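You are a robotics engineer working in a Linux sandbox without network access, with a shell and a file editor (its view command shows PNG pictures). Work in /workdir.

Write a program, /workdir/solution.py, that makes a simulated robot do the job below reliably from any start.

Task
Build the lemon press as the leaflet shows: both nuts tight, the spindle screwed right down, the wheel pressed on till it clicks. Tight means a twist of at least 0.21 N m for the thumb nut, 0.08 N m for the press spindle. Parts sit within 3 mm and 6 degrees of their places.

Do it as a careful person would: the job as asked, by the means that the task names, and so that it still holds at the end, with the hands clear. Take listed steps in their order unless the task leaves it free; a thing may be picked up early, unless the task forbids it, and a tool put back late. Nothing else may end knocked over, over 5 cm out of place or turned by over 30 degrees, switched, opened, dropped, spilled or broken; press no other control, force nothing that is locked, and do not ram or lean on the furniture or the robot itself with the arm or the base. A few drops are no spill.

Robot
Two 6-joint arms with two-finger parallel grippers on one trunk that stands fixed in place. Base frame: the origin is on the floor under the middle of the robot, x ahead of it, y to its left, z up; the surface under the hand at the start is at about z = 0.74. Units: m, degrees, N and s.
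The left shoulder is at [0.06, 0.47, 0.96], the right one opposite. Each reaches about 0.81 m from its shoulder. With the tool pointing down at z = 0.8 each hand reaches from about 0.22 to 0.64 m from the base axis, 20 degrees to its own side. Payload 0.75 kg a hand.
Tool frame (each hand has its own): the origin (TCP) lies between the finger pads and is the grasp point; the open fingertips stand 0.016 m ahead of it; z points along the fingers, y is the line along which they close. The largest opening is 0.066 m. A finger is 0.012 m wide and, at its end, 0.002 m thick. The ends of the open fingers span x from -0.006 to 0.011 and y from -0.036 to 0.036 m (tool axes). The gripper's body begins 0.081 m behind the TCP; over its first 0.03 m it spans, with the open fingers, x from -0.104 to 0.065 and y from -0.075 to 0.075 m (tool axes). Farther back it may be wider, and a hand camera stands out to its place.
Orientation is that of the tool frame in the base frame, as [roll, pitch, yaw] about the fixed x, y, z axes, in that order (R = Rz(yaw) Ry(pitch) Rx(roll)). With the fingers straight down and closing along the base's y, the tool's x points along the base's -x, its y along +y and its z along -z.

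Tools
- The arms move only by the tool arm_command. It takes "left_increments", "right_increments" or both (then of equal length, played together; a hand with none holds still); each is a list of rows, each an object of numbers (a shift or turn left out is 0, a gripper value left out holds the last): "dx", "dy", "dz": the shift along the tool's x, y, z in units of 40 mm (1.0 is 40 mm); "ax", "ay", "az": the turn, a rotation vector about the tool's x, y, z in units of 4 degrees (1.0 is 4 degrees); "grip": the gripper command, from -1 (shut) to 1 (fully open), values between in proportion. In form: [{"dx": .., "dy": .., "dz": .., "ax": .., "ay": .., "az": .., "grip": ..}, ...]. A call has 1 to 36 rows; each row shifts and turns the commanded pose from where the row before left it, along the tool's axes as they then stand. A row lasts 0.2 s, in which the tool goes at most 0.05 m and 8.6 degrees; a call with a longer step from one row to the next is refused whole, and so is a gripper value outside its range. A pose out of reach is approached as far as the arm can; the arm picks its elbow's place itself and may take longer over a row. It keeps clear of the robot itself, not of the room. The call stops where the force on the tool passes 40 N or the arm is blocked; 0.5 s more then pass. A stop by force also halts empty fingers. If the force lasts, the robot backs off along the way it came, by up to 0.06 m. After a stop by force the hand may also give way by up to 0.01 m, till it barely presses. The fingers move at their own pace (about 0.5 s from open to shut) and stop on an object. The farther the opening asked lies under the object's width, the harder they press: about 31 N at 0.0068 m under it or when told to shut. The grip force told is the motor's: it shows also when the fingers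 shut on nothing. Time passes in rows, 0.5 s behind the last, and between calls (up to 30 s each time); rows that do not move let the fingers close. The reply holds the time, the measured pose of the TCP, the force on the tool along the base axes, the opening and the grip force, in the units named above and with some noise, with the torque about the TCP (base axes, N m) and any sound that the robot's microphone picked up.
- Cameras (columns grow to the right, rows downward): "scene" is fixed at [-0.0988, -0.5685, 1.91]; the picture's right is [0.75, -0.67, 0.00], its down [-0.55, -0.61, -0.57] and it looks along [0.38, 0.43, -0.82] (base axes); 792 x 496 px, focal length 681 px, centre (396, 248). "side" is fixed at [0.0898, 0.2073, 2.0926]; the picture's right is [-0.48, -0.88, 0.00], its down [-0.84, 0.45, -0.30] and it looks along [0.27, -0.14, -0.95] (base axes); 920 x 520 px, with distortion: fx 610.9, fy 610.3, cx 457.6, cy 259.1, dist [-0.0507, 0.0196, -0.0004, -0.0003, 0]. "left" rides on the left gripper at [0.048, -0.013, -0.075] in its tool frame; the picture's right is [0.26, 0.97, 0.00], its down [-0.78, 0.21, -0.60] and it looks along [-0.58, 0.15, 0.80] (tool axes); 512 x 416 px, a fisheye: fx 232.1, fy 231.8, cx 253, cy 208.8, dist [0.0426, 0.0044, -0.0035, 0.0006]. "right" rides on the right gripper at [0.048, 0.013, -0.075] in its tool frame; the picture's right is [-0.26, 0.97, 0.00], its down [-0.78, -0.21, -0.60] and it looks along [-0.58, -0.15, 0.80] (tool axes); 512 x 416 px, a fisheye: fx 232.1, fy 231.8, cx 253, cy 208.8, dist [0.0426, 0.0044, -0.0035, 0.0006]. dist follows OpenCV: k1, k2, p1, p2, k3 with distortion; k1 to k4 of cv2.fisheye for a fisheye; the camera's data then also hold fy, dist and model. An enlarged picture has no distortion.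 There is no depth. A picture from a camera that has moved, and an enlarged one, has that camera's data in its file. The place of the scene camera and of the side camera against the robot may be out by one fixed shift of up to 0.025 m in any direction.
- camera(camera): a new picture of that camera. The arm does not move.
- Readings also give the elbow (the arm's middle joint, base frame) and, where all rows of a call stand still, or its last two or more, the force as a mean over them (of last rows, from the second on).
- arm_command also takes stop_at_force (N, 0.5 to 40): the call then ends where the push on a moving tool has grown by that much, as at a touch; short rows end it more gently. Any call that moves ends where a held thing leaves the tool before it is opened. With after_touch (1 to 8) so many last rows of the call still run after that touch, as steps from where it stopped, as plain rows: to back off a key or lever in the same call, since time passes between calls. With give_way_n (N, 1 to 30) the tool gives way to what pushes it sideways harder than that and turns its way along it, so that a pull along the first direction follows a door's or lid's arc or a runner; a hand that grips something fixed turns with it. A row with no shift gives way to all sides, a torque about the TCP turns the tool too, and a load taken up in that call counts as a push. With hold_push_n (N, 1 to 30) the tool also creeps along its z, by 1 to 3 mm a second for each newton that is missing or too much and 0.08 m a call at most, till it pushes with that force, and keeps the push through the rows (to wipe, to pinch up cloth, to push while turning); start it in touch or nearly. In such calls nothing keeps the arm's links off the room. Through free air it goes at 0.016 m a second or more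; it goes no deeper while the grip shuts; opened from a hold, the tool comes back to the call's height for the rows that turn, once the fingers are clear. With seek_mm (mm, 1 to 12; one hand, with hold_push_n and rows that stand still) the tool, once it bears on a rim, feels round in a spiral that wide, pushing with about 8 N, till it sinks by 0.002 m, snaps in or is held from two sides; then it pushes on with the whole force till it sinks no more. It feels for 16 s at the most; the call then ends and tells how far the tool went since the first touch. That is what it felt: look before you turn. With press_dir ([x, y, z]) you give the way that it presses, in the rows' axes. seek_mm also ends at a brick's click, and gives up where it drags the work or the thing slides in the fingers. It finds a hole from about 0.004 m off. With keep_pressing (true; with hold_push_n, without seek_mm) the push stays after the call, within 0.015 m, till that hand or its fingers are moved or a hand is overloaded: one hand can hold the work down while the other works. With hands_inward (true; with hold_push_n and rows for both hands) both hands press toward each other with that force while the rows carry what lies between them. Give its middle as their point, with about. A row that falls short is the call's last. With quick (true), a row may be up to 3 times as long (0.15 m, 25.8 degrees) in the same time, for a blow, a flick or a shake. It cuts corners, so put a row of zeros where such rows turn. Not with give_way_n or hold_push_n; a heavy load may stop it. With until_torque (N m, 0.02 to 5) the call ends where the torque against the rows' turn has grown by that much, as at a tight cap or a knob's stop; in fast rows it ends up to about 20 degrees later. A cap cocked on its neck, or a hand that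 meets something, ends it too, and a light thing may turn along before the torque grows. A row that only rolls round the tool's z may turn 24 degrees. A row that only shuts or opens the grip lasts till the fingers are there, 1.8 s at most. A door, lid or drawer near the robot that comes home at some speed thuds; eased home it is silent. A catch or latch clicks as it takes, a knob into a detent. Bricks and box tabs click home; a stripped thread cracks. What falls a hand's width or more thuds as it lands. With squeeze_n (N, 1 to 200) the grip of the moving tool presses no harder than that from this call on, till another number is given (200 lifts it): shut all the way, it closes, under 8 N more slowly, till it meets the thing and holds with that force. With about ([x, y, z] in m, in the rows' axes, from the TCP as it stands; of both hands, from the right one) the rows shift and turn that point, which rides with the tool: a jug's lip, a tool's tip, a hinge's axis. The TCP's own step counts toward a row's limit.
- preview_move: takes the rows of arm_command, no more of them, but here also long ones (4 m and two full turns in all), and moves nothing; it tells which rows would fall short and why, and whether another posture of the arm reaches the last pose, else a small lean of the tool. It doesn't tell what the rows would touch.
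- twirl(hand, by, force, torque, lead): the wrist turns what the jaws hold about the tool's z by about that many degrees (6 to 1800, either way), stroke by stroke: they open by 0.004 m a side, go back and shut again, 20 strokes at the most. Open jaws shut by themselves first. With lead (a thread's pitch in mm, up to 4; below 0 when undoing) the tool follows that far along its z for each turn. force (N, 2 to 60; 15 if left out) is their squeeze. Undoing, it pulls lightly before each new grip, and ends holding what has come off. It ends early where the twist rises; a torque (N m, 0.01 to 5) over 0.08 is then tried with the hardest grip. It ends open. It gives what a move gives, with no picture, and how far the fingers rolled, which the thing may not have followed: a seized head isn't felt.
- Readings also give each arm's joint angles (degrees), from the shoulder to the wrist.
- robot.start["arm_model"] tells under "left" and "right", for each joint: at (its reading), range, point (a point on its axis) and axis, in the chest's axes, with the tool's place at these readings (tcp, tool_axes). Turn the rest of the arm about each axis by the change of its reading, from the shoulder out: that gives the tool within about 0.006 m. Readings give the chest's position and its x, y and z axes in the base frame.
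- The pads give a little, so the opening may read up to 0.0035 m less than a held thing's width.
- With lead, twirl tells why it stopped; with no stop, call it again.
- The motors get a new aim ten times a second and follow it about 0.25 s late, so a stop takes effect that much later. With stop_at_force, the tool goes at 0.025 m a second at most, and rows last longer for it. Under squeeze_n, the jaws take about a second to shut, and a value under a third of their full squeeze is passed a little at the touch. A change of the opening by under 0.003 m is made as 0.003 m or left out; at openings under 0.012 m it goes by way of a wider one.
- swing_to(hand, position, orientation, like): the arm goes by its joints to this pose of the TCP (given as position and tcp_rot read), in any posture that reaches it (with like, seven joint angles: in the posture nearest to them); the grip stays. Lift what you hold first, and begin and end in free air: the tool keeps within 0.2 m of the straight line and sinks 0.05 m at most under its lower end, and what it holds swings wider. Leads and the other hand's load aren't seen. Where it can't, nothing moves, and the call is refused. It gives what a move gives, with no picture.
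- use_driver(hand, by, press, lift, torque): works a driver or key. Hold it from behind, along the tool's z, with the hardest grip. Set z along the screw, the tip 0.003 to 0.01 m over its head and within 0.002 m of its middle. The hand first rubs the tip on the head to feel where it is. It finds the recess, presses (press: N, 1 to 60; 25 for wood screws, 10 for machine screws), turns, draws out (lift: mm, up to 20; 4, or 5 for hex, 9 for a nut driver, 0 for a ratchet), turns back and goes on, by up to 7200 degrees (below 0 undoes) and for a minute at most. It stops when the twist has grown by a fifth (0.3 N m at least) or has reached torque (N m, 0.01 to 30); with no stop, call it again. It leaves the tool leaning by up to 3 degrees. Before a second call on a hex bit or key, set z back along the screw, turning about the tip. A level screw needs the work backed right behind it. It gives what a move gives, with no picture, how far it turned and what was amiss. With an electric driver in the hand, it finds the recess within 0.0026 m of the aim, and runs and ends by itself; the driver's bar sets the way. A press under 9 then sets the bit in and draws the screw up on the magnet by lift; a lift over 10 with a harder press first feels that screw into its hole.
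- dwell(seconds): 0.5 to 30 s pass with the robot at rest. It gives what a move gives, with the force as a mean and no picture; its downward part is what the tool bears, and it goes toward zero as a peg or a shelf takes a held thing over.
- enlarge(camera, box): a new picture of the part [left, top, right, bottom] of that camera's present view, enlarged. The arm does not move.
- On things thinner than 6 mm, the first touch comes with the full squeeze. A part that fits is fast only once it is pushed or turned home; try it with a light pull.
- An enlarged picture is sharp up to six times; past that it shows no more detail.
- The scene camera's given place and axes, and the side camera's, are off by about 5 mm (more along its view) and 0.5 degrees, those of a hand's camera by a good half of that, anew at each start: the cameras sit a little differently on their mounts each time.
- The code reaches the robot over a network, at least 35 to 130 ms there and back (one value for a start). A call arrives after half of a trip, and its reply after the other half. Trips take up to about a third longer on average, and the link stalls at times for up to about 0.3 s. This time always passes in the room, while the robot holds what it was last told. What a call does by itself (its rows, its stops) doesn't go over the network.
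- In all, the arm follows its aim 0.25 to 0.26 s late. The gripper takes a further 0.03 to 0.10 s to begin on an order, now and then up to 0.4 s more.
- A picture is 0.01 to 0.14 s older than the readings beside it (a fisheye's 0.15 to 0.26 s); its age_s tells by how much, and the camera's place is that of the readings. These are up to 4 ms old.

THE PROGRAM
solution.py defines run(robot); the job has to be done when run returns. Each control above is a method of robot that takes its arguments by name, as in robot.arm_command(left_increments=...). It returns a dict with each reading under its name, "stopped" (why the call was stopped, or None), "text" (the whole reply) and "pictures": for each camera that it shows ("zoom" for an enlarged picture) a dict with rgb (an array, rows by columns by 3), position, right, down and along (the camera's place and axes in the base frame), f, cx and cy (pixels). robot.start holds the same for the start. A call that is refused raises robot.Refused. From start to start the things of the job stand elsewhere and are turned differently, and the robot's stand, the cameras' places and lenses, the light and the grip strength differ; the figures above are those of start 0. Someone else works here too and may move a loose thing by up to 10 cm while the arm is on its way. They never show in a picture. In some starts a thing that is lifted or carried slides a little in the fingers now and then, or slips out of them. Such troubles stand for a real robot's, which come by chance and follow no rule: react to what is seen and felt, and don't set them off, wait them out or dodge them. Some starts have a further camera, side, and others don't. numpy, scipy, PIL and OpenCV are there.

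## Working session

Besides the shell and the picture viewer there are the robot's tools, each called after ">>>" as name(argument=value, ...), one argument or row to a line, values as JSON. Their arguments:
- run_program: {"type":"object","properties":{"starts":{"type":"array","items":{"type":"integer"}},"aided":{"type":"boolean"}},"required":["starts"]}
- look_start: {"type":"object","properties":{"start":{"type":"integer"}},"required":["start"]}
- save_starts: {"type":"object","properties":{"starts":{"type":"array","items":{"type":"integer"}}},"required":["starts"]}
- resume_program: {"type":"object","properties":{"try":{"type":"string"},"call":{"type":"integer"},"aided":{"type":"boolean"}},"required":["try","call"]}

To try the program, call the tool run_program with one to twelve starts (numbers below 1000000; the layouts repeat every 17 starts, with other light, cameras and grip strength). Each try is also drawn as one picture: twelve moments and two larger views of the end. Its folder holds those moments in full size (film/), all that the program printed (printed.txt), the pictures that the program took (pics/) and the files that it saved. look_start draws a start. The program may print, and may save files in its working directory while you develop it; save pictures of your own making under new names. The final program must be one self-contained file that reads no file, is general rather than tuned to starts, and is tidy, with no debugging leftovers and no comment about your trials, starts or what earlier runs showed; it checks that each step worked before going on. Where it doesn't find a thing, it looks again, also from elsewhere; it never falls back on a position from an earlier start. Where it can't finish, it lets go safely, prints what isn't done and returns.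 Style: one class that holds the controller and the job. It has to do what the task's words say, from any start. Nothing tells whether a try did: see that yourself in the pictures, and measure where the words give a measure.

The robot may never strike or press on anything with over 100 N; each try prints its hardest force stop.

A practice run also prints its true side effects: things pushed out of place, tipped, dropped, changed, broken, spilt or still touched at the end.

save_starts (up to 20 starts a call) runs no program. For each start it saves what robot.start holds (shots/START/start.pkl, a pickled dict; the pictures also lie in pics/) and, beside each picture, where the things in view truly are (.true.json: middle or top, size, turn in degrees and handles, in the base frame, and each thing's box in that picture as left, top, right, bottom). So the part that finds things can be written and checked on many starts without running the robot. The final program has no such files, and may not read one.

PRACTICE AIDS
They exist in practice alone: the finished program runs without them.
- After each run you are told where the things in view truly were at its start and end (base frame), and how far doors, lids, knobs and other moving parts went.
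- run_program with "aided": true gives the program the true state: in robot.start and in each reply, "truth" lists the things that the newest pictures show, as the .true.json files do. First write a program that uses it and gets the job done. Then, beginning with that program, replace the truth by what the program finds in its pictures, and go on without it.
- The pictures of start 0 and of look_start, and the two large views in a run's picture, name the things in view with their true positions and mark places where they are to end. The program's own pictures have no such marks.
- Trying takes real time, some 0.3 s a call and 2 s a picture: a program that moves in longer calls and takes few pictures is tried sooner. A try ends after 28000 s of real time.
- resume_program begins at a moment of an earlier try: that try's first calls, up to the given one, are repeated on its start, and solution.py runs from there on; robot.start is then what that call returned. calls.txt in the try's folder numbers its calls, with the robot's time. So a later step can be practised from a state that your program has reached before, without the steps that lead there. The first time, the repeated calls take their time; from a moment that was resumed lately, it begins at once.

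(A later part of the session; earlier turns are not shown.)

```bash
cd /workdir && cat src/30_belief.py src/40_vision.py
```

```text
# ---------------------------------------------------------------------------------------------- the controller

CAMERA_MOUNT = {"left": pose_of([48.2, -12.8, -74.7, -31.15, -24.0, 72.45]),
                "right": pose_of([48.2, 12.8, -74.7, -25.7, -33.35, 100.8])}
OFFSET_SPREAD = np.array([1.8, 0.8, 0.8, 4.0, 2.5, 2.5])
PLAY = np.array([0.06, 0.08, 0.08, 0.1, 0.12, 0.12])
JOINT_SCATTER = np.array([0.06, 0.14, 0.15, 0.06, 0.09, 0.08])
STIFFNESS = np.array([4.0, 4.5, 4.4, 0.9, 3.0, 0.18])
FLAT = np.array([1, 1, 0, 0, 0, 1])
SLIPS = [0.5, 0.1, 0.5, 0.6, 0.8, 0.4], [1.5, 0.3, 1.5, 1.8, 2.4, 1.2], [4, 0.3, 8, 1.5, 4, 1], [3, 0.5, 3, 4, 12, 3]
SEAT_DOUBTS = [0.7, 0.7, 2, 1.5, 1.5, 1], [3, 3, 6, 5, 5, 5]
BOTH = ("left", "right")
AWAY = shift(z=-5000)
PLATFORM = np.array([(x, y, z) for y in range(-620, 621, 10) for x, z in ((185, 800), (185, 820), (185, 840), (160, 840), (130, 840))], float)
STAND_OFF, RISE, HOVER, RELEASE, STROKE = 40.0, 20.0, 22.0, 5.0, 290.0
LIGHT_GRIP, HARD_GRIP = 13, 200
PECKS = [(0, 0), (0, 0), (1.2, 0), (-0.6, 1), (-0.6, -1), (-2, 0), (1, 1.7), (1, -1.7)]
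# Rounds of places (x, y, z, tilt, twist) from which the right hand looks at its half of the table; the left mirrors them.
STATIONS = [[(375, -370, 1000, 0, 0), (455, -420, 945, -12, 0), (455, -335, 945, 0, -60), (385, -225, 950, -15, -30),
             (450, -220, 945, 24, 0), (345, -90, 980, 0, 0), (480, -80, 945, 15, 90)],
            [(400, -500, 950, 10, 0), (470, -300, 950, 28, 0), (420, -280, 940, 0, 30), (310, -400, 960, -4, 0),
             (385, -170, 940, -15, 0), (455, -115, 940, 0, -60)]]


class PressBuilder:
    class Trouble(Exception):
        """A step did not work out."""

    def __init__(self, robot):
        self.robot = robot
        self.covariance = np.zeros((0, 0))
        self.bodies = []
        self.clutter = PLATFORM
        self.shapes = {"base": base_shape(), "pan": pan_shape(), "rack": rack_shape(), "stave": stave_shape(),
                       "hoop": hoop_shape(), "ram": ram_shape(), "stand": stand_shape(), "tube": tube_shape(),
                       "beam": beam_shape(), "nut": nut_shape(), "spindle": spindle_shape(), "wheel": wheel_shape()}
        self.arms = {side: self.add_arm(side) for side in BOTH}
        (self.base, self.rack, self.pan, self.stand, self.beam, self.wheel, self.hoop, self.ram, self.spindle, *self.nuts) = (
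            self.add_body(kind, None, AWAY, np.zeros(6)) for kind in "base rack pan stand beam wheel hoop ram spindle nut nut".split())
        self.staves = [self.add_body("stave", self.rack, slot, [0.6, 0.6, 0.2, 0.3, 0.3, 2]) for slot in RACK_SLOTS]
        self.tubes = [self.add_body("tube", self.stand, slot, [0.6, 0.6, 0.4, 0.3, 0.3, 0]) for slot in STAND_SLOTS]
        self.lost = None
        self.note(robot.start)

    # ------------------------------------------------------------------------------------------------- belief

    def add_states(self, spread):
        first, count = len(self.covariance), len(spread)
        self.covariance = np.pad(self.covariance, (0, count))
        self.covariance[first:, first:] = np.diag(np.square(spread))
        return slice(first, first + count)

    def add_body(self, kind, parent, pose, spread, shape=None):
        """Adds a thing whose pose is given against its parent: another body, an arm, or None for the room."""
        body = Record(kind=kind, shape=shape or self.shapes.get(kind), parent=parent, pose=pose, rise=RISE,
                      places=[(parent, pose)] if kind in ("stave", "tube") else [], states=self.add_states(spread))
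        self.bodies.append(body)
        return body

    def add_arm(self, side):
        """An arm's foot and camera sit a little off, and its joints differ from their readings by offsets and play."""
        arm = Record(kind="arm", side=side, errors=np.zeros(12), joints=np.zeros(6), opening=WIDEST, held=None,
                     grasp=None, view=None, parked=False,
                     aim=None, aim_known=False, heading=np.zeros(6), trim=np.zeros((2, 6)), table_colour=None,
                     states=self.add_states(np.r_[OFFSET_SPREAD, PLAY]))
        arm.parent = self.add_body("foot", None, shift(*SHOULDER[side]), [4, 4, 3, 0.4, 0.4, 0])
        arm.camera = self.add_body("camera", arm, CAMERA_MOUNT[side], [2.5, 2.5, 2.5, 0.6, 0.6, 0.6])
        arm.palm = self.add_body("palm", arm, np.eye(4), np.zeros(6), palm_shape(-1 if side == "left" else 1))
        arm.fingers = [self.add_body("finger", arm, np.eye(4), np.zeros(6), finger_shape(sign)) for sign in (-1, 1)]
        return arm

    @staticmethod
    def misplacement(arm):
        """The motion that takes an arm from where it is meant to stand to where it stands."""
        return arm.parent.pose @ shift(*-SHOULDER[arm.side])

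    def pose_for(self, arm, joints):
        """Where the tool truly is when the joints read so."""
        return self.misplacement(arm) @ tool_pose(arm.side, joints + arm.errors[:6] + arm.errors[6:])

    def joints_for(self, arm, pose):
        """What the joints read when the tool truly is there; None if it is out of reach."""
        joints = solve_joints(arm.side, invert(self.misplacement(arm)) @ pose)
        return None if joints is None else joints - arm.errors[:6] - arm.errors[6:]

    def where(self, body):
        """The believed pose in the base frame; for an arm that of its tool."""
        if body is None:
            return np.eye(4)
        return self.pose_for(body, body.joints) if body.kind == "arm" else self.where(body.parent) @ body.pose

    def sensitivity(self, body):
        """The body's twist in the base frame for a unit of each state."""
        matrix = np.zeros((6, len(self.covariance)))
        while body is not None:
            if body.kind == "arm":
                twists = joint_twists(body.side, body.joints + body.errors[:6])
                matrix[:, body.states] = np.tile(adjoint(self.misplacement(body)) @ twists, 2)
            else:
                matrix[:, body.states] = adjoint(self.where(body))
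            body = body.parent
        return matrix

    def relative_sensitivity(self, body, other):
        """The same for the body's motion against another, in the body's own axes."""
        return adjoint(invert(self.where(body))) @ (self.sensitivity(body) - self.sensitivity(other))

    def correct(self, change):
        for arm in self.arms.values():
            arm.errors = arm.errors + change[arm.states]
        for body in self.bodies:
            if change[body.states].any():
                body.pose = body.pose @ pose_of(change[body.states])

    def put(self, body, parent, pose, spread, kept=np.zeros(6)):
        """Gives a body a new parent and pose. Kept and spread, both in the parent's axes, tell which of its
        former errors stay with it and how large the new ones are."""
        axes = np.kron(np.eye(2), pose[:3, :3])
        former = self.relative_sensitivity(body, parent)
        change = np.eye(len(self.covariance))
        change[body.states] = axes.T @ np.diag(kept) @ axes @ former
        self.covariance = change @ self.covariance @ change.T
        body.parent, body.pose = parent, pose
        self.loosen(body, spread)

    def loosen(self, body, spread):
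        """Adds doubt about a body's pose, in its parent's axes; a load turns about the fingertips."""
        pivot = shift(3, 0, 8) if body.parent is not None and body.parent.kind == "arm" else shift(*body.pose[:3, 3])
        axes = adjoint(invert(body.pose) @ pivot)
        axes[5] *= body.kind not in ROUND
        self.covariance[body.states, body.states] += axes @ np.diag(np.square(spread)) @ axes.T

    def note(self, reply):
        """Takes over the readings of a reply."""
        self.latest = Record(stances=[], heard=str(reply.get("heard", "")))
        for side, arm in self.arms.items():
            pose = shift(*np.multiply(reply[side + "_position"], 1000))
            pose[:3, :3] = Rotation.from_euler("xyz", reply[side + "_tcp_rot"], degrees=True).as_matrix()
            joints = solve_joints(side, pose)
            if joints is None:
                joints = np.delete(reply[side + "_joint angles"], 2)
            if arm.aim is None or reply.get("stopped"):
                arm.aim, arm.aim_known = joints, False
            arm.opening, arm.grip_force = reply[side + "_grip_width"] * 1000, reply[side + "_grip_force"]
            self.latest.stances.append((joints, arm.opening))
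        self.revisit(self.latest)
        return reply

    def set_joints(self, arm, joints):
        """What is known of the joints' play fades as they move."""
        kept = np.full(6, np.exp(-np.abs(joints - arm.joints).max() / 15))
        play = np.arange(6, 12) + arm.states.start
        arm.joints = joints
        arm.errors[6:] *= kept
        self.covariance[play] *= kept[:, None]
        self.covariance[:, play] *= kept
        self.covariance[play, play] += (1 - kept ** 2) * PLAY ** 2

    # ------------------------------------------------------------------------------------------------- vision

    def make_view(self, picture, camera):
        image = cv2.GaussianBlur(picture["rgb"].astype(np.float32), (0, 0), 0.7)
        return Record(picture=picture, camera=camera, image=image, slopes={}, colours={}, stances=self.latest.stances)

    def revisit(self, moment):
        """Poses the arms, in the belief, as they stood at a view or a reply."""
        for arm, (joints, opening) in zip(self.arms.values(), moment.stances):
            self.set_joints(arm, joints)
            for sign, finger in zip((-1, 1), arm.fingers):
                finger.pose = shift(y=sign * opening / 2)

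    @staticmethod
    def project(picture, points):
        """Pixels for points given in the camera's axes."""
        flat = points[..., :2]
        if picture.get("model") == "fisheye":
            angle = np.arctan2(length(flat), points[..., 2])
            flat = unit(flat) * (angle * np.polyval([*picture["dist"][::-1], 1], angle ** 2))[..., None]
        else:
            flat = flat / np.maximum(points[..., 2:], 1e-6)
        return flat * [picture["f"], picture.get("fy", picture["f"])] + [picture["cx"], picture["cy"]]

    @staticmethod
    def in_frame(picture, pixels):
        height, width = picture["rgb"].shape[:2]
        inside = np.all((pixels > 4) & (pixels < [width - 5, height - 5]), axis=-1)
        if picture.get("model") == "fisheye":
            inside &= length(pixels - [picture["cx"], picture["cy"]]) < 0.49 * width
        return inside

    @staticmethod
    def blocked(planes, points, eye, margin):
        """Which points cannot be seen from the eye, for solids that are grown by the margin."""
        normals, size = planes[..., :3].reshape(-1, 3).T, (len(points), *planes.shape[:2])
        room = (margin - planes[..., 3].ravel() - points @ normals).reshape(size)
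        rate = ((eye - points) @ normals).reshape(size)
        cross = room / np.where(rate == 0, 1e-9, rate)
        return np.any(np.where(rate < 0, cross, 0).max(axis=2) < np.where(rate >= 0, cross, 1).min(axis=2), axis=1)

    def screens(self, camera, body):
        """The shapes that may stand between a camera and a body, as (shape, pose, margin)."""
        eye, middle = self.where(camera)[:3, 3], place_points(self.where(body), body.shape.middle)
        found = []
        for other in self.bodies:
            if other.shape is None or other is body or (other.kind == "palm" and other.parent is camera.parent):
                continue
            pose = self.where(other)
            centre = place_points(pose, other.shape.middle)
            share = np.clip((centre - eye) @ (middle - eye) / length(middle - eye) ** 2, 0, 1)
            if length(eye + share * (middle - eye) - centre) < other.shape.radius + share * body.shape.radius:
                found.append((other.shape, pose, 1.0 if other.kind in ("finger", "palm") else -0.3))
        return found

    def visible(self, view, shape, pose, points, screens):
        """Which points of a shape show in the view, with the shape at a pose in the camera's axes."""
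        seen = self.in_frame(view.picture, self.project(view.picture, place_points(pose, points)))
        camera = self.where(view.camera)
        for other, other_pose, margin in [(shape, camera @ pose, -0.35)] + screens:
            to_other = invert(other_pose) @ camera
            seen[seen] = ~self.blocked(other.planes, place_points(to_other @ pose, points[seen]), to_other[:3, 3], margin)
        return seen

    def edges(self, view, shape, pose, screens):
        """The points and tangents of the shape's edges and outlines that show in the view."""
        eye = invert(pose)[:3, 3]
        points, tangents = [shape.points], [shape.tangents]
        toward = eye[:2] - shape.cylinders[:, :2]
        spread = np.arccos(np.minimum(shape.cylinders[:, 3] / length(toward), 1))
        for sign in (-1, 1):
            angle = np.arctan2(toward[:, 1], toward[:, 0]) + sign * spread
            points.append(shape.cylinders[:, :3] + shape.cylinders[:, 3:] * np.c_[np.cos(angle), np.sin(angle), 0 * angle])
            tangents.append(np.tile(UP, (len(angle), 1)))
        points, tangents = np.vstack(points), np.vstack(tangents)
        keep = length(np.cross(unit(points - eye), tangents)) > 0.15
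        keep[keep] = self.visible(view, shape, pose, points[keep], screens)
        return points[keep], tangents[keep]

    def pixel_flow(self, view, pose, points):
        """The points' pixels, and how these move for a unit of each twist of the shape."""
        pixels = self.project(view.picture, place_points(pose, points))
        moved = [self.project(view.picture, place_points(pose @ pose_of(step), points)) for step in 0.01 * np.eye(6)]
        return pixels, (np.stack(moved, axis=2) - pixels[..., None]) / 0.01

    def pixel_normals(self, view, pose, points, tangents):
        along = unit(self.project(view.picture, place_points(pose, points + 0.02 * tangents))
                     - self.project(view.picture, place_points(pose, points)))
        return along[:, ::-1] * [-1, 1]

    @staticmethod
    def slopes(view, blur):
        """The strength of the picture's edges across eight directions, less what all directions share."""
        if blur not in view.slopes:
            image = np.log(cv2.GaussianBlur(view.image, (0, 0), 0.6 * blur) + 25)
            across, down = cv2.Sobel(image, -1, 1, 0) / 8, cv2.Sobel(image, -1, 0, 1) / 8
            maps = np.stack([length(across * float(np.cos(a)) + down * float(np.sin(a))) for a in np.arange(8) * np.pi / 8])
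            maps = maps / (maps.max(axis=0) + 0.06 / blur)
            view.slopes[blur] = maps - maps.mean(axis=0)
        return view.slopes[blur]

    def search_edges(self, view, pose, points, tangents, root):
        """Searches the likely poses (pose + root @ offset) on ever finer grids for the best overlap of edges."""
        pick = np.linspace(0, len(points) - 1, min(len(points), 160)).astype(int)
        points, tangents = points[pick], tangents[pick]
        height, width = view.image.shape[:2]
        offset, reach = np.zeros(6), None
        while True:
            here = pose @ pose_of(root @ offset)
            pixels, flow = self.pixel_flow(view, here, points)
            normals = self.pixel_normals(view, here, points, tangents)
            if reach is None:
                _, spread, axes = np.linalg.svd((flow @ root).reshape(-1, 6) / np.sqrt(len(points)), full_matrices=False)
                reach = 3 * spread
            if reach.max() < 4:
                return offset
            step = next(s for s in (2, 3, 4, 6, 8, 12, 16, 24, 32, 64) if np.prod(2 * (reach // s) + 1) < 30000 or s == 64)
            ticks = [np.arange(-(r // step), r // step + 1) * step / max(s, 1e-9) for r, s in zip(reach, spread)]
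            trials = np.stack(np.meshgrid(*ticks), axis=-1).reshape(-1, 6) @ axes
            moved = (trials @ (flow @ root).reshape(-1, 6).T + pixels.ravel() + 0.5).astype(np.int32)
            direction = np.round(np.arctan2(normals[:, 1], normals[:, 0]) * 8 / np.pi).astype(int) % 8
            score = self.slopes(view, step)[direction, moved[:, 1::2].clip(0, height - 1), moved[:, ::2].clip(0, width - 1)]
            offset = offset + trials[np.argmax(score.mean(axis=1) - 0.004 * np.sum((offset + trials) ** 2, axis=1))]
            reach = np.minimum(reach, 1.5 * step if step > 2 else 0)

    @staticmethod
    def match_edges(view, pixels, normals, spread):
        """For each point, the distance along its normal to the likeliest edge, and that edge's strength."""
        reach = int(2 * spread) + 2
        ticks = np.arange(-reach - 1, reach + 2)
        profile = 0
        for aside in (-1.5, 0, 1.5):
            at = (pixels + aside * normals[:, ::-1] * [1, -1])[:, None] + ticks[:, None] * normals[:, None]
            profile += cv2.remap(view.image, at.astype(np.float32), None, cv2.INTER_LINEAR, borderMode=cv2.BORDER_REPLICATE)
        slope = length((profile[:, 2:] - profile[:, :-2]) / (profile.mean(axis=1, keepdims=True) + 75)) / 2
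        before, here, after = slope[:, :-2], slope[:, 1:-1], slope[:, 2:]
        score = ((here >= before) & (here > after)) * np.minimum(here, 0.2) * np.exp(-0.5 * (ticks[2:-2] / spread) ** 2)
        rows, best = np.arange(len(pixels)), score.argmax(axis=1)
        before, here, after = before[rows, best], here[rows, best], after[rows, best]
        fraction = np.clip(0.5 * (before - after) / np.minimum(before - 2 * here + after, -1e-9), -0.5, 0.5)
        return ticks[2:-2][best] + fraction, np.clip((here - 0.012) / 0.04, 0, 1) * (score[rows, best] > 0)

    def fit(self, view, body):
        """Fits a body's edges to a view, within what the belief allows; None if too little of it shows."""
        start = invert(self.where(view.camera)) @ self.where(body)
        screens = self.screens(view.camera, body)
        points, tangents = self.edges(view, body.shape, start, screens)
        if len(points) < 15:
            return None
        matrix = self.relative_sensitivity(body, view.camera)
        matrix[5] *= body.kind not in ROUND
        floor = np.square(np.r_[[0.12] * 3, [0.15 / body.shape.radius / RADIAN] * 3])
        root = np.linalg.cholesky(matrix @ self.covariance @ matrix.T + np.diag(floor))
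        offset = self.search_edges(view, start, points, tangents, root)
        for spread in (3.0, 2.0, 1.5, 1.2):
            pose = start @ pose_of(root @ offset)
            if spread > 1.8:
                points, tangents = self.edges(view, body.shape, pose, screens)
                if len(points) < 15:
                    return None
            pixels, flow = self.pixel_flow(view, pose, points)
            normals = self.pixel_normals(view, pose, points, tangents)
            distance, strength = self.match_edges(view, pixels, normals, spread)
            flow = np.einsum("ni,nij->nj", normals, flow)
            noise = np.hypot(0.35, 0.25 * length(flow[:, :3]))
            flow, step = flow @ root, np.zeros(6)
            for tolerance in np.geomspace(spread, 0.5 * spread, 4):
                miss = (distance - flow @ step) / np.maximum(tolerance, 1.5 * noise)
                weight = strength / (1 + miss ** 2) ** 2 / noise ** 2 * min(0.4, 60 / len(points))
                information = flow.T @ (flow * weight[:, None]) + np.eye(6)
                step = np.linalg.solve(information, flow.T @ (weight * distance) - offset)
            offset = offset + step
        agreeing = (np.abs(distance - flow @ step) < 2 * noise) & (strength > 0.1)
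        return Record(pose=start @ pose_of(root @ offset), offset=offset, information=information,
                      gain=np.linalg.solve(root, matrix @ self.covariance).T, share=agreeing.mean(), count=len(points))

    def observe(self, view, body):
        """Updates the belief from a body's edges in a view. Gives the share of them that it saw, or 0 for too few."""
        for _ in range(3):
            fit = self.fit(view, body)
            if fit is None or fit.share < 0.4 or length(fit.offset) > 7:
                return 0.0
            before = self.where(view.camera), self.where(body)
            self.correct(fit.gain @ fit.offset)
            if np.abs(twist_between(invert(before[0]) @ before[1], fit.pose)).max() < 4:
                break
        self.covariance -= fit.gain @ (np.eye(6) - np.linalg.inv(fit.information)) @ fit.gain.T
        return fit.share
```

```bash
cd /workdir && cat src/45_find.py src/50_motion.py
```

```text
    # ------------------------------------------------------------------------------------------------ finding

    def colours(self, view):
        """For each colour, how likely each pixel has it. Dark pixels, those of the robot, tell nothing."""
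        if not view.colours:
            image = np.log(view.image + 8)
            features = np.dstack([image[..., 0] - image[..., 1], image[..., 2] - image[..., 1], image[..., 1]])
            arm = view.camera.parent
            lit = features[image[..., 1] > 4]
            if arm.table_colour is None:
                blueness = lit[:, 1] - np.abs(lit[:, 0] + 0.15)
                arm.table_colour = np.median(lit[blueness > np.percentile(blueness, 85)], axis=0)
            alike = lit[length((lit - arm.table_colour) / [0.06, 0.06, 0.8]) < 1]
            if len(alike) > 8000:
                arm.table_colour = np.median(alike, axis=0)
            features -= arm.table_colour
            match = {name: sum(np.exp(-0.5 * np.sum(np.square((features - mean) / spread), axis=2))
                               for mean, spread in np.float32(looks)) for name, looks in COLOURS.items()}
            view.colours = {name: value / (value + 0.06 + (name != "table") * match["table"]) for name, value in match.items()}
            view.colours["dark"] = np.clip((arm.table_colour[2] - 1.0 - image.max(axis=2)) / 0.25, 0, 1)
        return view.colours

    def members(self, body):
        """The body and all that it carries."""
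        return [body] + [member for other in self.bodies if other.parent is body for member in self.members(other)]

    def skin_of(self, body, pose):
        """Points, normals and colours of the skin of a body and all that it carries, with the body at a pose."""
        move = pose @ invert(self.where(body))
        parts = [(member.shape, move @ self.where(member)) for member in self.members(body)]
        return (np.vstack([place_points(at, shape.skin) for shape, at in parts]),
                np.vstack([shape.normals @ at[:3, :3].T for shape, at in parts]),
                np.concatenate([shape.colours for shape, _ in parts]))

    def template(self, body, resting):
        """Some points of a resting body and of the table around it, as (point, colour, weight)."""
        points, normals, colours = self.skin_of(body, resting)
        picks = np.flatnonzero(normals[:, 2] > -0.3)
        picks = picks[spread_out(points[picks] * [1, 1, 0.5], 70)]
        plan = np.zeros((160, 160), np.uint8)
        plan[tuple(np.round(points[:, :2].T / 2).astype(int) + 80)] = 1
        distance = cv2.distanceTransform(1 - cv2.morphologyEx(plan, cv2.MORPH_CLOSE, np.ones((3, 3))), cv2.DIST_L2, 5)
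        halo = at_height(2.0 * (np.argwhere(np.abs(distance - 3.2) < 0.5) - 80), 0)
        halo = halo[spread_out(halo, 50)]
        return ([(points[k], colours[k], 1 / len(picks)) for k in picks]
                + [(point, "table", 1 / len(halo)) for point in halo])

    def layer(self, view, colour, grid, palette=(), covered=0):
        """How well a colour fits what the view shows at each point of a grid, where no other thing covers it.
        As a thing hides parts of itself, the other colours of its palette fit nearly as well."""
        colours, unseen = self.colours(view), 0.55 if colour == "table" else 0.25
        pixels = self.project(view.picture, place_points(invert(self.where(view.camera)), grid)).astype(np.float32)
        fits = np.max([colours[colour]] + [0.8 * colours[other] for other in palette if "table" not in (colour, other)], axis=0)
        fits = np.maximum(fits * (1 - covered) * (1 - colours["dark"]), unseen * np.maximum(colours["dark"], covered))
        return cv2.remap(fits, pixels, None, cv2.INTER_LINEAR, borderValue=unseen)

    def candidates(self, view, body, restings):
        """The resting poses at which the body's colours fit a view best, as (score, pose, view)."""
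        self.revisit(view)
        camera, cell, found = self.where(view.camera), 3.0, []
        height = camera[2, 3] - TABLE
        centre = camera[:2, 3] + 0.6 * height * camera[:2, 2]
        size, pad = 2 * int((60 + 0.7 * height) / cell) + 1, int((length(body.shape.corners).max() + 25) / cell)
        ticks = (np.arange(size + 2 * pad) - size // 2 - pad) * cell
        grid = np.stack(np.meshgrid(centre[0] + ticks, centre[1] + ticks, [TABLE], indexing="ij"), axis=-1)[:, :, 0]
        table = cv2.morphologyEx(np.uint8(self.layer(view, "table", grid) > 0.6), cv2.MORPH_OPEN, np.ones((5, 5)))
        if table.any():
            cv2.fillConvexPoly(table, cv2.convexHull(cv2.findNonZero(table)), 1)
        on_top = cv2.distanceTransform(table, cv2.DIST_L2, 3)[pad:-pad, pad:-pad] * cell > 0.5 * body.shape.half[:2].min()
        covered = self.silhouette(view, [other for other in self.bodies if other.kind in RESTINGS and self.root_of(other) is not body])
        for resting, period in restings:
            points, colours, weights = zip(*self.template(body, resting))
            keys = [(colour, 5 * round(point[2] / 5)) for point, colour in zip(points, colours)]
            layers = {(colour, z): self.layer(view, colour, np.float32(grid + z * UP), set(colours), covered) for colour, z in set(keys)}
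            for yaw in np.linspace(0, period, 4 * int(period * RADIAN * body.shape.radius / 28) or 1, endpoint=False):
                within, around = np.zeros((2, size, size), np.float32)
                cells = np.round(turned(np.array(points)[:, :2], yaw) / cell).astype(int) + pad
                for (i, j), key, weight in zip(cells, keys, weights):
                    total = around if key[0] == "table" else within
                    total += weight * layers[key][i:i + size, j:j + size]
                score = np.sqrt(within * around)
                for i, j in np.argwhere(on_top & (score > 0.52) & (score == cv2.dilate(score, np.ones((9, 9))))):
                    found.append((score[i, j], on_table(*grid[i + pad, j + pad, :2], yaw) @ resting, view))
        return found

    def silhouette(self, view, bodies):
        """The pixels of a view that these bodies cover."""
        covered, to_camera = np.zeros(view.image.shape[:2], np.uint8), invert(self.where(view.camera))
        for body in bodies:
            pose = to_camera @ self.where(body)
            for corners in (place_points(pose, corners) for corners, _ in body.shape.solids if length(pose[:3, 3]) < 1000):
                if unit(corners)[:, 2].min() > -0.2:
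                    cv2.fillConvexPoly(covered, cv2.convexHull(np.int32(self.project(view.picture, corners) + 0.5)), 1)
        return covered

    def resemblance(self, view, bodies):
        """How much of a body shows in a view, how far that has its colours, and how far its outline ends them."""
        to_camera, colours = invert(self.where(view.camera)), self.colours(view)
        outline = self.silhouette(view, bodies)
        shown, matching = [], []
        for member in bodies:
            shape, pose = member.shape, to_camera @ self.where(member)
            facing = np.sum(unit(invert(pose)[:3, 3] - shape.skin) * shape.normals, axis=1) > 0.25
            picks = np.flatnonzero(facing)[::max(1, facing.sum() // 150)]
            own = [screen for screen in self.screens(view.camera, member) if screen[2] < 0]
            pixels = self.project(view.picture, place_points(pose, shape.skin[picks]))
            column, row = np.int32(pixels + 0.5).clip(0, np.subtract(outline.shape[::-1], 1)).T
            lit = self.in_frame(view.picture, pixels) & (colours["dark"][row, column] < 0.5)
            seen = lit & self.visible(view, shape, pose, shape.skin[picks], own)
            shown += list(lit)
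            matching += [(colours[name][r, c], 0.4 if name == "steel" else 1.0)
                         for name, r, c in zip(shape.colours[picks][seen], row[seen], column[seen])]
        distance = cv2.distanceTransform(1 - outline, cv2.DIST_L2, 3)
        halo = (distance > 2) & (distance < 5) & (colours["dark"] < 0.5)
        if len(matching) < 10 or halo.sum() < 10:
            return 0.0, 0.0, 0.0
        fits, weights = np.transpose(matching)
        return np.mean(shown), np.average(fits, weights=weights), colours["table"][halo].mean()

    def remember(self):
        """A function that takes the belief back to what it is now."""
        covariance, errors = self.covariance.copy(), [(arm.joints, arm.errors.copy()) for arm in self.arms.values()]
        places = [(body.parent, body.pose) for body in self.bodies]

        def recall():
            self.covariance = covariance.copy()
            for arm, (joints, values) in zip(self.arms.values(), errors):
                arm.joints, arm.errors = joints, values.copy()
            for body, place in zip(self.bodies, places):
                body.parent, body.pose = place
        return recall

    def evidence(self, view, body):
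        """Updates the belief from a view that may show the body. Positive if it does, negative if it should and does not."""
        self.revisit(view)
        distance = length(self.where(body)[:3, 3] - self.where(view.camera)[:3, 3])
        if distance > 450 + body.shape.radius:
            return 0.0
        shown, *at_first = self.resemblance(view, self.members(body))
        if shown < 0.5:
            return 0.0
        recall = self.remember()
        share = self.observe(view, body)
        shown, matching, outline = self.resemblance(view, self.members(body))
        score = min(share + matching + outline - 1.9, 4 * (matching - 0.5))
        if score <= 0 or not share:
            recall()
            score = np.clip(sum(at_first) - 1.55, -0.3, 0)
        return score * shown ** 2 * 350 / max(distance, 200)

    def find(self, body, views, restings):
        """Searches views for a body that rests on the table. True if it was found; the belief then holds it."""
        others = cKDTree(self.obstacles(body, *self.arms.values())[len(self.clutter):])
        guesses = []
        for guess in sorted((guess for view in views for guess in self.candidates(view, body, restings)), key=lambda guess: -guess[0]):
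            if len(guesses) == 11 or (guesses and guess[0] < guesses[0][0] - 0.22):
                break
            moves = [length(place_points(guess[1] - other[1], body.shape.corners)) for other in guesses]
            if (all(move.max() > 12 + 0.3 * body.shape.radius for move in moves) and sum(move.min() < 25 for move in moves) < 3
                    and np.mean(others.query(place_points(guess[1], body.shape.skin[::9]))[0] < 8) < 0.25):
                guesses.append(guess)
        recall = best = self.remember()
        best_score = 0.15
        for _, pose, first in guesses:
            self.revisit(first)
            self.put(body, first.camera, invert(self.where(first.camera)) @ pose, np.zeros(6))
            self.put(body, None, pose, FLAT * [6, 6, 0, 0, 0, 220 / body.shape.radius], kept=FLAT)
            score = self.evidence(first, body)
            if score > -0.15:
                score += sum(self.evidence(view, body) for view in views if view is not first)
            if score > best_score:
                best, best_score = self.remember(), score
            recall()
        best()
        if best is not recall and body is self.pan:
            self.find_spout(views)
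        self.revisit(self.latest)
        return best is not recall

    def find_spout(self, views):
        """The pan looks much the same from all four sides; its spout tells which way it stands."""
        spout, scores = self.pan.shape.skin[self.pan.shape.skin[:, 1] < -75], np.zeros(4)
        quarters = [self.pan.pose @ turn("z", angle) for angle in range(0, 360, 90)]
        for view in views:
            self.revisit(view)
            scores += self.layer(view, "cream", np.array([place_points(pose, spout) for pose in quarters])).mean(axis=1)
        self.put(self.pan, None, quarters[scores.argmax()], FLAT * 0.5, kept=FLAT)

    # ------------------------------------------------------------------------------------------------- motion

    @staticmethod
    def leads(arm, joints):
        """How far the aim has to lead each joint to overcome friction and weight: moving down, and moving up."""
        links = link_poses(arm.side, joints)
        lever = np.mean([length((links[k][:3, 3] - SHOULDER[arm.side])[:2]) for k in (3, 6)])
        elbow = (links[2][:2, 3] - SHOULDER[arm.side][:2]) @ links[0][:2, 0]
        down = [-0.14, -0.95 - 0.0018 * elbow - 0.0022 * lever, -0.72, -0.1, -0.22, -0.14]
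        return np.array([down, [0.14, -0.3, -0.03, 0.1, 0.26, 0.14]]) + arm.trim

    def aims_along(self, arm, path):
        """The aims that make the joints follow a path of joint readings, one for each row."""
        aims, aim, last = [], arm.aim, arm.joints
        for joints in path:
            moving = np.abs(joints - last) > 0.04
            arm.heading = np.where(moving, np.sign(joints - last), arm.heading)
            down, up = self.leads(arm, joints)
            lead = np.where(arm.heading > 0, up, down)
            if not aims and abs((last + lead - aim)[1]) > 0.8 and moving[1]:
                aims.append(np.where(moving, last + 0.85 * lead + 0.15 * (aim - last), aim))
            aim, last = np.where(moving, joints + lead, aim), np.where(moving, joints, last)
            aims.append(aim)
        return aims

    @staticmethod
    def rows_to(arm, aim):
        """The rows of arm_command that take the arm's aim to other joint angles."""
        for count in itertools.count(1):
            poses = [tool_pose(arm.side, joints) for joints in np.linspace(arm.aim, aim, count + 1)]
            steps = np.array([twist_between(*pair) for pair in zip(poses, poses[1:])])
            if length(steps[:, :3]).max() < 49 and length(steps[:, 3:]).max() < 8.5:
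                arm.aim = aim
                return [dict(zip(("dx", "dy", "dz", "ax", "ay", "az"), (step / [40, 40, 40, 4, 4, 4]).tolist()))
                        for step in steps]

    def command(self, control, **arguments):
        """Calls one of the robot's controls and takes over its readings."""
        try:
            return self.note(control(**arguments))
        except self.robot.Refused as refusal:
            for arm in self.arms.values():
                arm.aim, arm.aim_known = arm.joints, False
            raise self.Trouble(f"a move was refused: {refusal}") from refusal

    def play(self, moves, opening=None, **options):
        """Moves arms through their aims, given as (arm, aims), and raises Trouble if the robot stops the call."""
        rows = {arm.side: [row for aim in aims for row in self.rows_to(arm, aim)] for arm, aims in moves}
        count = max(map(len, rows.values()))
        for side_rows in rows.values():
            side_rows += [{"dx": 0.0}] * (count - len(side_rows))
            if opening is not None:
                side_rows[0] = dict(side_rows[0], grip=float(np.clip(2 * opening / WIDEST - 1, -1, 1)))
        for first in range(0, count, 36):
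            reply = self.command(self.robot.arm_command, **options,
                                 **{side + "_increments": side_rows[first:first + 36] for side, side_rows in rows.items()})
            if reply["stopped"]:
                raise self.Trouble(f"the arm was stopped: {reply['stopped']}")
            if "out of reach" in reply["text"] or "leant on" in reply["text"]:
                for arm, _ in moves:
                    arm.aim, arm.aim_known = arm.joints, False
                raise self.Trouble("the arm could not go where it was sent")
        return reply

    def follow(self, arm, path, opening=None, rest=0, **options):
        aims = self.aims_along(arm, path)
        return self.play([(arm, aims + aims[-1:] * rest)], opening, **options)

    def set_grip(self, arm, opening, **options):
        return self.play([(arm, [arm.aim])], opening, **options)

    @staticmethod
    def sweep(side, start, end, speed=38.0):
        """Joint angles for each row of a smooth move; the speed is the most millimetres in a row."""
        samples = [tool_pose(side, joints) for joints in np.linspace(start, end, 5)]
        steps = np.array([twist_between(*pair) for pair in zip(samples, samples[1:])])
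        count = int(4 * max(length(steps[:, :3]).max() / speed, length(steps[:, 3:]).max() / 7.5)) + 2
        pace = np.minimum(np.minimum(np.arange(count) + 1, count - np.arange(count)), 2.0)
        return list(start + np.outer(np.cumsum(pace) / pace.sum(), end - start))

    def line(self, arm, start, end, speed):
        """Joint readings for each row of a straight move of the tool."""
        step = twist_between(start, end)
        count = int(max(length(step[:3]) / speed, length(step[3:]) / 4)) + 1
        path = [self.joints_for(arm, start @ pose_of(step * (k + 1) / count)) for k in range(count)]
        if any(joints is None for joints in path):
            raise self.Trouble("a pose is out of reach")
        return path

    def learn_friction(self, arm, before):
        """After a free move: adapts the leads to how far the joints that moved have stayed behind their aims."""
        moved = arm.joints - before
        for joint in np.flatnonzero((np.abs(moved) > 0.25) & (np.sign(moved) == arm.heading)):
            way = int(moved[joint] > 0)
            miss = (arm.aim - arm.joints - self.leads(arm, arm.joints)[way])[joint]
            arm.trim[way, joint] += 0.15 * np.clip(miss, -0.4, 0.4)

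    def settle(self, arm, goal, tolerance=0.7, spot=(0, 0, 0), lever=0.0, height=0.35):
        """Corrects the tool's pose at a spot in its axes, by those joints that gain more than their friction spoils.
        The lever tells how far from the spot a turn about the vertical matters, and height how much the height does."""
        weights = np.array([1, 1, height, 0.5, 0.5, max(0.3, lever * RADIAN)])
        for _ in range(4):
            here, before = self.where(arm) @ shift(*spot), arm.joints
            miss = weights * (np.kron(np.eye(2), here[:3, :3]) @ twist_between(here, goal @ shift(*spot)))
            effects = weights[:, None] * (adjoint(shift(*-here[:3, 3])) @ joint_twists(arm.side, before + arm.errors[:6]))
            options = []
            for used in itertools.product((0, 1), repeat=6):
                change = np.linalg.lstsq(effects * used, miss, rcond=1e-4)[0] * used
                scatter = JOINT_SCATTER * used * np.where(np.sign(change) == arm.heading, 1, 1.7)
                options.append((length(np.r_[miss - effects @ change, scatter * length(effects.T)]), change))
            change = min(options, key=lambda option: option[0])[1]
            if length(miss) < tolerance or not change.any():
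                return
            down, up = self.leads(arm, before)
            aim = np.where((change != 0) & (np.sign(change) != arm.heading), before + np.where(change > 0, up, down), arm.aim) + change
            arm.heading = np.where(change, np.sign(change), arm.heading)
            self.play([(arm, np.linspace(arm.aim, aim, 4)[1:])])
            self.learn_friction(arm, before)

    def roll(self, arm, degrees, pace=23.0, **options):
        """Turns the wrist alone, clockwise as the tool looks; the pace is the most degrees in a row."""
        count = int(abs(degrees) / pace) + 1
        arm.aim = arm.aim + np.eye(6)[5] * degrees * JOINT_SIGNS[arm.side]
        return self.command(self.robot.arm_command, **options, **{arm.side + "_increments": [{"az": degrees / count / 4}] * count})

    def push(self, arm, point, force):
        """Presses straight down at a point, by leading each joint as far as its friction and softness ask."""
        torques = -force * (adjoint(shift(*-point)) @ joint_twists(arm.side, arm.joints))[2] / RADIAN / 1000
        down, up = self.leads(arm, arm.joints)
        aim = arm.joints + (up + down) / 2 + np.clip(torques, -1, 1) * (up - down) / 2 + torques / STIFFNESS
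        return self.play([(arm, np.linspace(arm.aim, aim, 5)[1:])])

    def slide(self, arm, goal, speed=12.0, **options):
        """Moves the tool straight to a pose."""
        return self.follow(arm, self.line(arm, self.where(arm), goal, speed), **options)

    def renew_aim(self, arm):
        """In free air: tells the robot outright an aim that holds the arm still, after a call that has left it unknown."""
        if not arm.aim_known:
            arm.aim, arm.aim_known, arm.heading = arm.joints + self.leads(arm, arm.joints).mean(axis=0), True, np.zeros(6)
            pose = tool_pose(arm.side, arm.aim)
            self.command(self.robot.swing_to, hand=arm.side, position=(pose[:3, 3] / 1000).tolist(), like=np.insert(arm.aim, 2, 0).tolist(),
                         orientation=Rotation.from_matrix(pose[:3, :3]).as_euler("xyz", True).tolist())
            if not arm.aim_known:
                raise self.Trouble("the arm is not free to move")
```

```bash
cd /workdir && cat src/55_plan.py
```

```text
    # ----------------------------------------------------------------------------------------------- planning

    def map_clutter(self, views):
        """Finds the table's edges and the room that other things take: all that no view sees the table through."""
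        grid = np.stack(np.meshgrid(np.arange(180, 820, 8.0), np.arange(-760, 700, 8.0), TABLE + np.arange(0, 300, 15.0),
                                    indexing="ij"), axis=-1).astype(np.float32)
        free, taken = np.zeros(grid.shape[:3], bool), np.zeros(grid.shape[:2], int)
        for view in views:
            self.revisit(view)
            colours = self.colours(view)
            pixels = self.project(view.picture, place_points(invert(self.where(view.camera)), grid))
            column, row = np.moveaxis(np.int32(pixels + 0.5).clip(0, np.subtract(colours["dark"].shape[::-1], 1)), -1, 0)
            inside = self.in_frame(view.picture, pixels)
            free |= inside & (cv2.erode(colours["table"], None) > 0.5)[row, column]
            known = self.silhouette(view, [body for body in self.bodies if body.shape and body.kind != "palm"])
            strange = cv2.dilate(np.maximum(np.maximum(colours["table"], colours["dark"]), known), np.ones((5, 5))) < 0.3
            taken += (inside & strange[row, column])[..., 0]
        self.revisit(self.latest)
        bare = grid[cv2.morphologyEx(np.uint8(free[..., 0]), cv2.MORPH_OPEN, np.ones((3, 3))) > 0][:, 0]
        self.front, self.left_edge = np.percentile(bare[:, 0], 0.5) - 6, np.percentile(bare[:, 1], 99.8)
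        on_top = (grid[..., 0, 0] > self.front + 12) & (grid[..., 0, 1] < self.left_edge - 12)
        apart = cKDTree(self.obstacles(*self.arms.values())[:, :2]).query(grid[..., 0, :2])[0] > 14
        columns = cv2.morphologyEx(np.uint8((taken > 0) & ~free[..., 0] & on_top & apart), cv2.MORPH_OPEN, np.ones((2, 2)))
        solid = np.logical_and.accumulate(~free, axis=2) & (cv2.dilate(columns, None) > 0)[..., None]
        self.clutter = np.vstack([PLATFORM, grid[solid & ~binary_erosion(solid)] + 7 * UP])

    def obstacles(self, *apart):
        """Points on everything but these bodies and arms and what they carry."""
        left_out = {id(member) for body in apart for member in self.members(body)}
        return np.vstack([self.clutter] + [place_points(self.where(body), body.shape.skin[body.shape.normals[:, 2] > -0.9])
                                           for body in self.bodies if body.shape and id(body) not in left_out])

    def room(self, arm, pose, opening, points, load=None, grazing=False):
        """How far a hand at a pose, and a load in it, stay from the table and from the points; 30 at most.
        Fingers that are allowed to graze need only just clear the table."""
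        parts = [(arm.palm, pose)] + [(finger, pose @ shift(y=sign * opening / 2)) for sign, finger in zip((-1, 1), arm.fingers)]
        least = 30.0
        for part, at in parts + ([(load, pose @ load.pose)] if load else []):
            shape = part.shape
            height = (shape.corners @ at[2, :3]).min() + at[2, 3] - TABLE
            least = min(least, 12 * (height - 1) if grazing and part.kind == "finger" else height)
            near = points[np.abs((points - at[:3, 3]) @ at[:3, 2] - shape.middle[2]) < shape.half[2] + least]
            near = place_points(invert(at), near)
            gaps = (np.abs(near - shape.middle) - shape.half).max(axis=1)
            least = min(least, -depth_in(shape.planes, near[gaps < least]).max(initial=-30))
        return least

    def effort(self, arm, poses, reserve=True):
        """How hard a hand finds it to take these poses: stretch, lean and twist. Infinite if it cannot,
        or if that leaves no reserve for corrections."""
        joints, spare = [], reserve * np.array([5, 4, 9, 5, 5, 5])
        for pose in poses:
            joints.append(self.joints_for(arm, pose))
            if joints[-1] is None or np.any(joints[-1] < LOWEST_JOINTS + spare) or np.any(joints[-1] > HIGHEST_JOINTS - spare):
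                return np.inf
        _, _, elbow, roll, pitch, twist = np.abs(joints).T
        return ((max(0, 55 - elbow.min()) / 22) ** 2 + (angle_between(poses[0][:3, 2], -UP) / 40) ** 2
                + (twist.max() / 170) ** 4 + (roll.max() / 90) ** 2 + max(0, 30 - pitch.min()) / 15)

    @staticmethod
    def pick_poses(pose, rise):
        """The tool's poses for taking a thing: standing off, coming in, grasping, lifting."""
        return [pose @ shift(z=-STAND_OFF), pose @ shift(z=-STAND_OFF / 2), pose, shift(z=rise) @ pose]

    @staticmethod
    def put_poses(pose, goal):
        """The tool's poses for putting a thing in: hovering, going down, letting go, backing off."""
        return [shift(z=goal.entry + HOVER) @ pose, shift(z=goal.entry / 2 + goal.drop) @ pose,
                shift(z=goal.drop) @ pose, shift(z=goal.drop) @ pose @ shift(z=-STAND_OFF)]

    def plan(self, body, start, goal, fresh=False):
        """The best arm, grasp and seat for taking a body from a pose, or from the hand that holds it, to a goal."""
        holder = next((arm for arm in self.arms.values() if arm.held is body and arm.side in goal.sides and not fresh), None)
        if holder:
            choices = [(holder, Record(**dict(vars(holder.grasp), pose=invert(body.pose))))]
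        else:
            choices = [(self.arms[side], grasp) for side in goal.sides for grasp in GRASPS[body.kind] if grasp.use in goal.uses]
        seats, known, options = goal.seat @ np.array(goal.alike), {}, []
        rise = body.rise if fresh or all(arm.held is not body for arm in self.arms.values()) else 0

        def cached(name, arm, pose, compute):
            key = name, arm.side, (pose[:3].round(2) + 0.0).tobytes()
            if key not in known:
                known[key] = compute()
            return known[key]

        for arm, grasp in choices:
            pick = start @ grasp.pose
            first = 0.0 if holder else self.effort(arm, self.pick_poses(pick, rise)) if pick[2, 2] < -0.55 else np.inf
            if first < np.inf:
                for seat, put in zip(seats, self.where(goal.parent) @ seats @ grasp.pose):
                    if put[2, 2] < -0.55:
                        second = cached("effort", arm, put, lambda: self.effort(arm, self.put_poses(put, goal), not holder))
                        wrist = abs(self.twist_of(arm, put) - self.twist_of(arm, pick)) / 400
                        options.append(Record(cost=first + second + wrist + grasp.cost, arm=arm, grasp=grasp, seat=seat, pick=pick, put=put))
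        points = self.obstacles(body, *self.arms.values())
        at_pick = points if rise else self.obstacles(body, self.other(body.parent))
        own, best = place_points(start, body.shape.skin), None
        for option in sorted((option for option in options if option.cost < np.inf), key=lambda option: option.cost):
            if best and option.cost > best.cost - 0.02:
                break
            arm, grasp = option.arm, option.grasp
            room = cached("put", arm, option.put, lambda: min(
                self.room(arm, shift(z=3 * bool(holder)) @ pose, grasp.width + 2 * RELEASE, points, grazing=True)
                for pose in self.put_poses(option.put, goal))) + bool(holder)
            if room > 1.2 and not holder:
                room = min(room, cached("pick", arm, option.pick, lambda: min(
                    [self.room(arm, pose, grasp.opening, at_pick, grazing=True) for pose in self.pick_poses(option.pick, rise)]
                    + [30 * (self.room(arm, option.pick, grasp.opening, own) > 1.2)])))
            option.cost += max(0, 7 - room) / 6 + max(0, 18 - room) / 60
            if room > 1.2 and (best is None or option.cost < best.cost):
                best = option
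        return best

    @staticmethod
    def twist_of(arm, pose):
        """Roughly the wrist's angle for a pose of the tool."""
        outward = pose[:2, 3] - SHOULDER[arm.side][:2]
        return np.arctan2(outward[0] * pose[1, 1] - outward[1] * pose[0, 1], outward @ pose[:2, 1]) / RADIAN % 360 - 90

    def free_poses(self, body, sides, keep_clear):
        """Poses in which a body has room on the table, those first that are roomy and handy for these arms."""
        spots = np.array(list(itertools.product(np.arange(self.front, 640, 12), np.arange(-620, self.left_edge, 12))))
        others = cKDTree(np.vstack([self.obstacles(body, *self.arms.values())[:, :2], *keep_clear]))

        def spare(points):
            return np.minimum(others.query(points)[0], np.minimum(points[:, 0] - self.front, self.left_edge - points[:, 1]) + 8)

        room = spare(spots) - body.shape.half[:2].min()
        cost = np.maximum(0, 45 - room) + sum(np.abs(length(spots - SHOULDER[side][:2]) - 420).clip(70) for side in sides) / 3
        tried = []
        for spot in spots[np.argsort(cost)][room[np.argsort(cost)] > 9]:
            if len(tried) < 8 and all(length(spot - other) > 40 for other in tried):
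                poses = [on_table(*spot, yaw) @ shift(*-place_points(resting, body.shape.middle)[:2]) @ resting
                         for resting, period in RESTINGS[body.kind] for yaw in range(0, period or 1, 30)]
                poses = [pose for pose in poses if spare(place_points(pose, body.shape.skin[::5])[:, :2]).min() > 9]
                tried += [spot] * bool(poses)
                yield from poses

    def raised(self, arm, pose, height, pull):
        """Joint readings for the tool lifted to a height and drawn toward the shoulder, at least by the pull."""
        inward, rise = unit((SHOULDER[arm.side] - pose[:3, 3]) * [1, 1, 0]), max(0, height - pose[2, 3])
        for distance in np.arange(pull, 300 * bool(rise or pull), 10):
            joints = self.joints_for(arm, shift(*inward * distance + rise * UP) @ pose)
            if joints is not None and joints[2] > LOWEST_JOINTS[2] + 5:
                return joints
        return self.line(arm, pose, pose, 1)[0]

    def route(self, arm, goal, opening):
        """Joint readings, one for each row, that take the tool to a pose clear of everything."""
        start, points = self.where(arm), self.obstacles(arm)
        slack = np.array([self.room(arm, pose, opening, points, arm.held) - 3 for pose in (start, goal)])

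        def is_clear(path, margin):
            for k in np.argsort(np.arange(len(path)) % 4, kind="stable"):
                pose = self.pose_for(arm, path[k])
                away = [length(pose[:3, 3] - at[:3, 3]) + angle_between(pose[:3, 0], at[:3, 0]) for at in (start, goal)]
                if self.room(arm, pose, opening, points, arm.held) < min(margin, *(slack + 0.1 * np.array(away))):
                    return False
            return True

        def paths_between(first, last):
            for height, (slant, pull) in itertools.product(TABLE + np.array([0, 70, 110, 150, 190, 230, 280, 330]),
                                                           ((0, 0), (0, 70), (30, 30), (70, 70), (0, 160), (30, 160))):
                stops = [arm.joints] + [self.raised(arm, *stop) for stop in ((first, 0, 0), (first, height, slant), (first, height, pull),
                                                                             (last, height, pull), (last, height, slant), (last, 0, 0))]
                stops += self.line(arm, goal, goal, 1)
                yield [joints for pair in zip(stops, stops[1:]) if np.abs(pair[1] - pair[0]).max() > 0.3
                       for joints in self.sweep(arm.side, *pair)] or stops[-1:]

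        def roomier(pose):
            asides = [pose] + [shift(*step, 10) @ pose for step in circle(30, corners=12)]
            return max((aside for aside in asides if aside is pose or self.effort(arm, [aside], False) < np.inf),
                       key=lambda aside: min(20, self.room(arm, aside, opening, points, arm.held)))

        for margins, sidestep in (((22, 12, 5), False), ((12, 5, 1), True)):
            paths = sorted(paths_between(*map(roomier, (start, goal))) if sidestep else paths_between(start, goal), key=len)
            for margin, path in itertools.product(margins, paths):
                if is_clear(path, margin):
                    return path
        raise self.Trouble("there is no clear way for the hand")

    def travel(self, arm, goal, opening=None):
        """Takes the tool to a pose through free air."""
        self.renew_aim(arm)
        path = self.route(arm, goal, max(arm.opening, opening or 0))
        before = path[max(0, len(path) - 3)]
        self.follow(arm, path, opening, rest=1)
        self.learn_friction(arm, before)
        arm.parked = False

    def park(self, *arms):
        for arm in arms:
            if not arm.parked:
                self.travel(arm, leaning(arm.side, SHOULDER[arm.side] * [1, 0.8, 1] + [190, 0, 50]))
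                arm.parked = True
```

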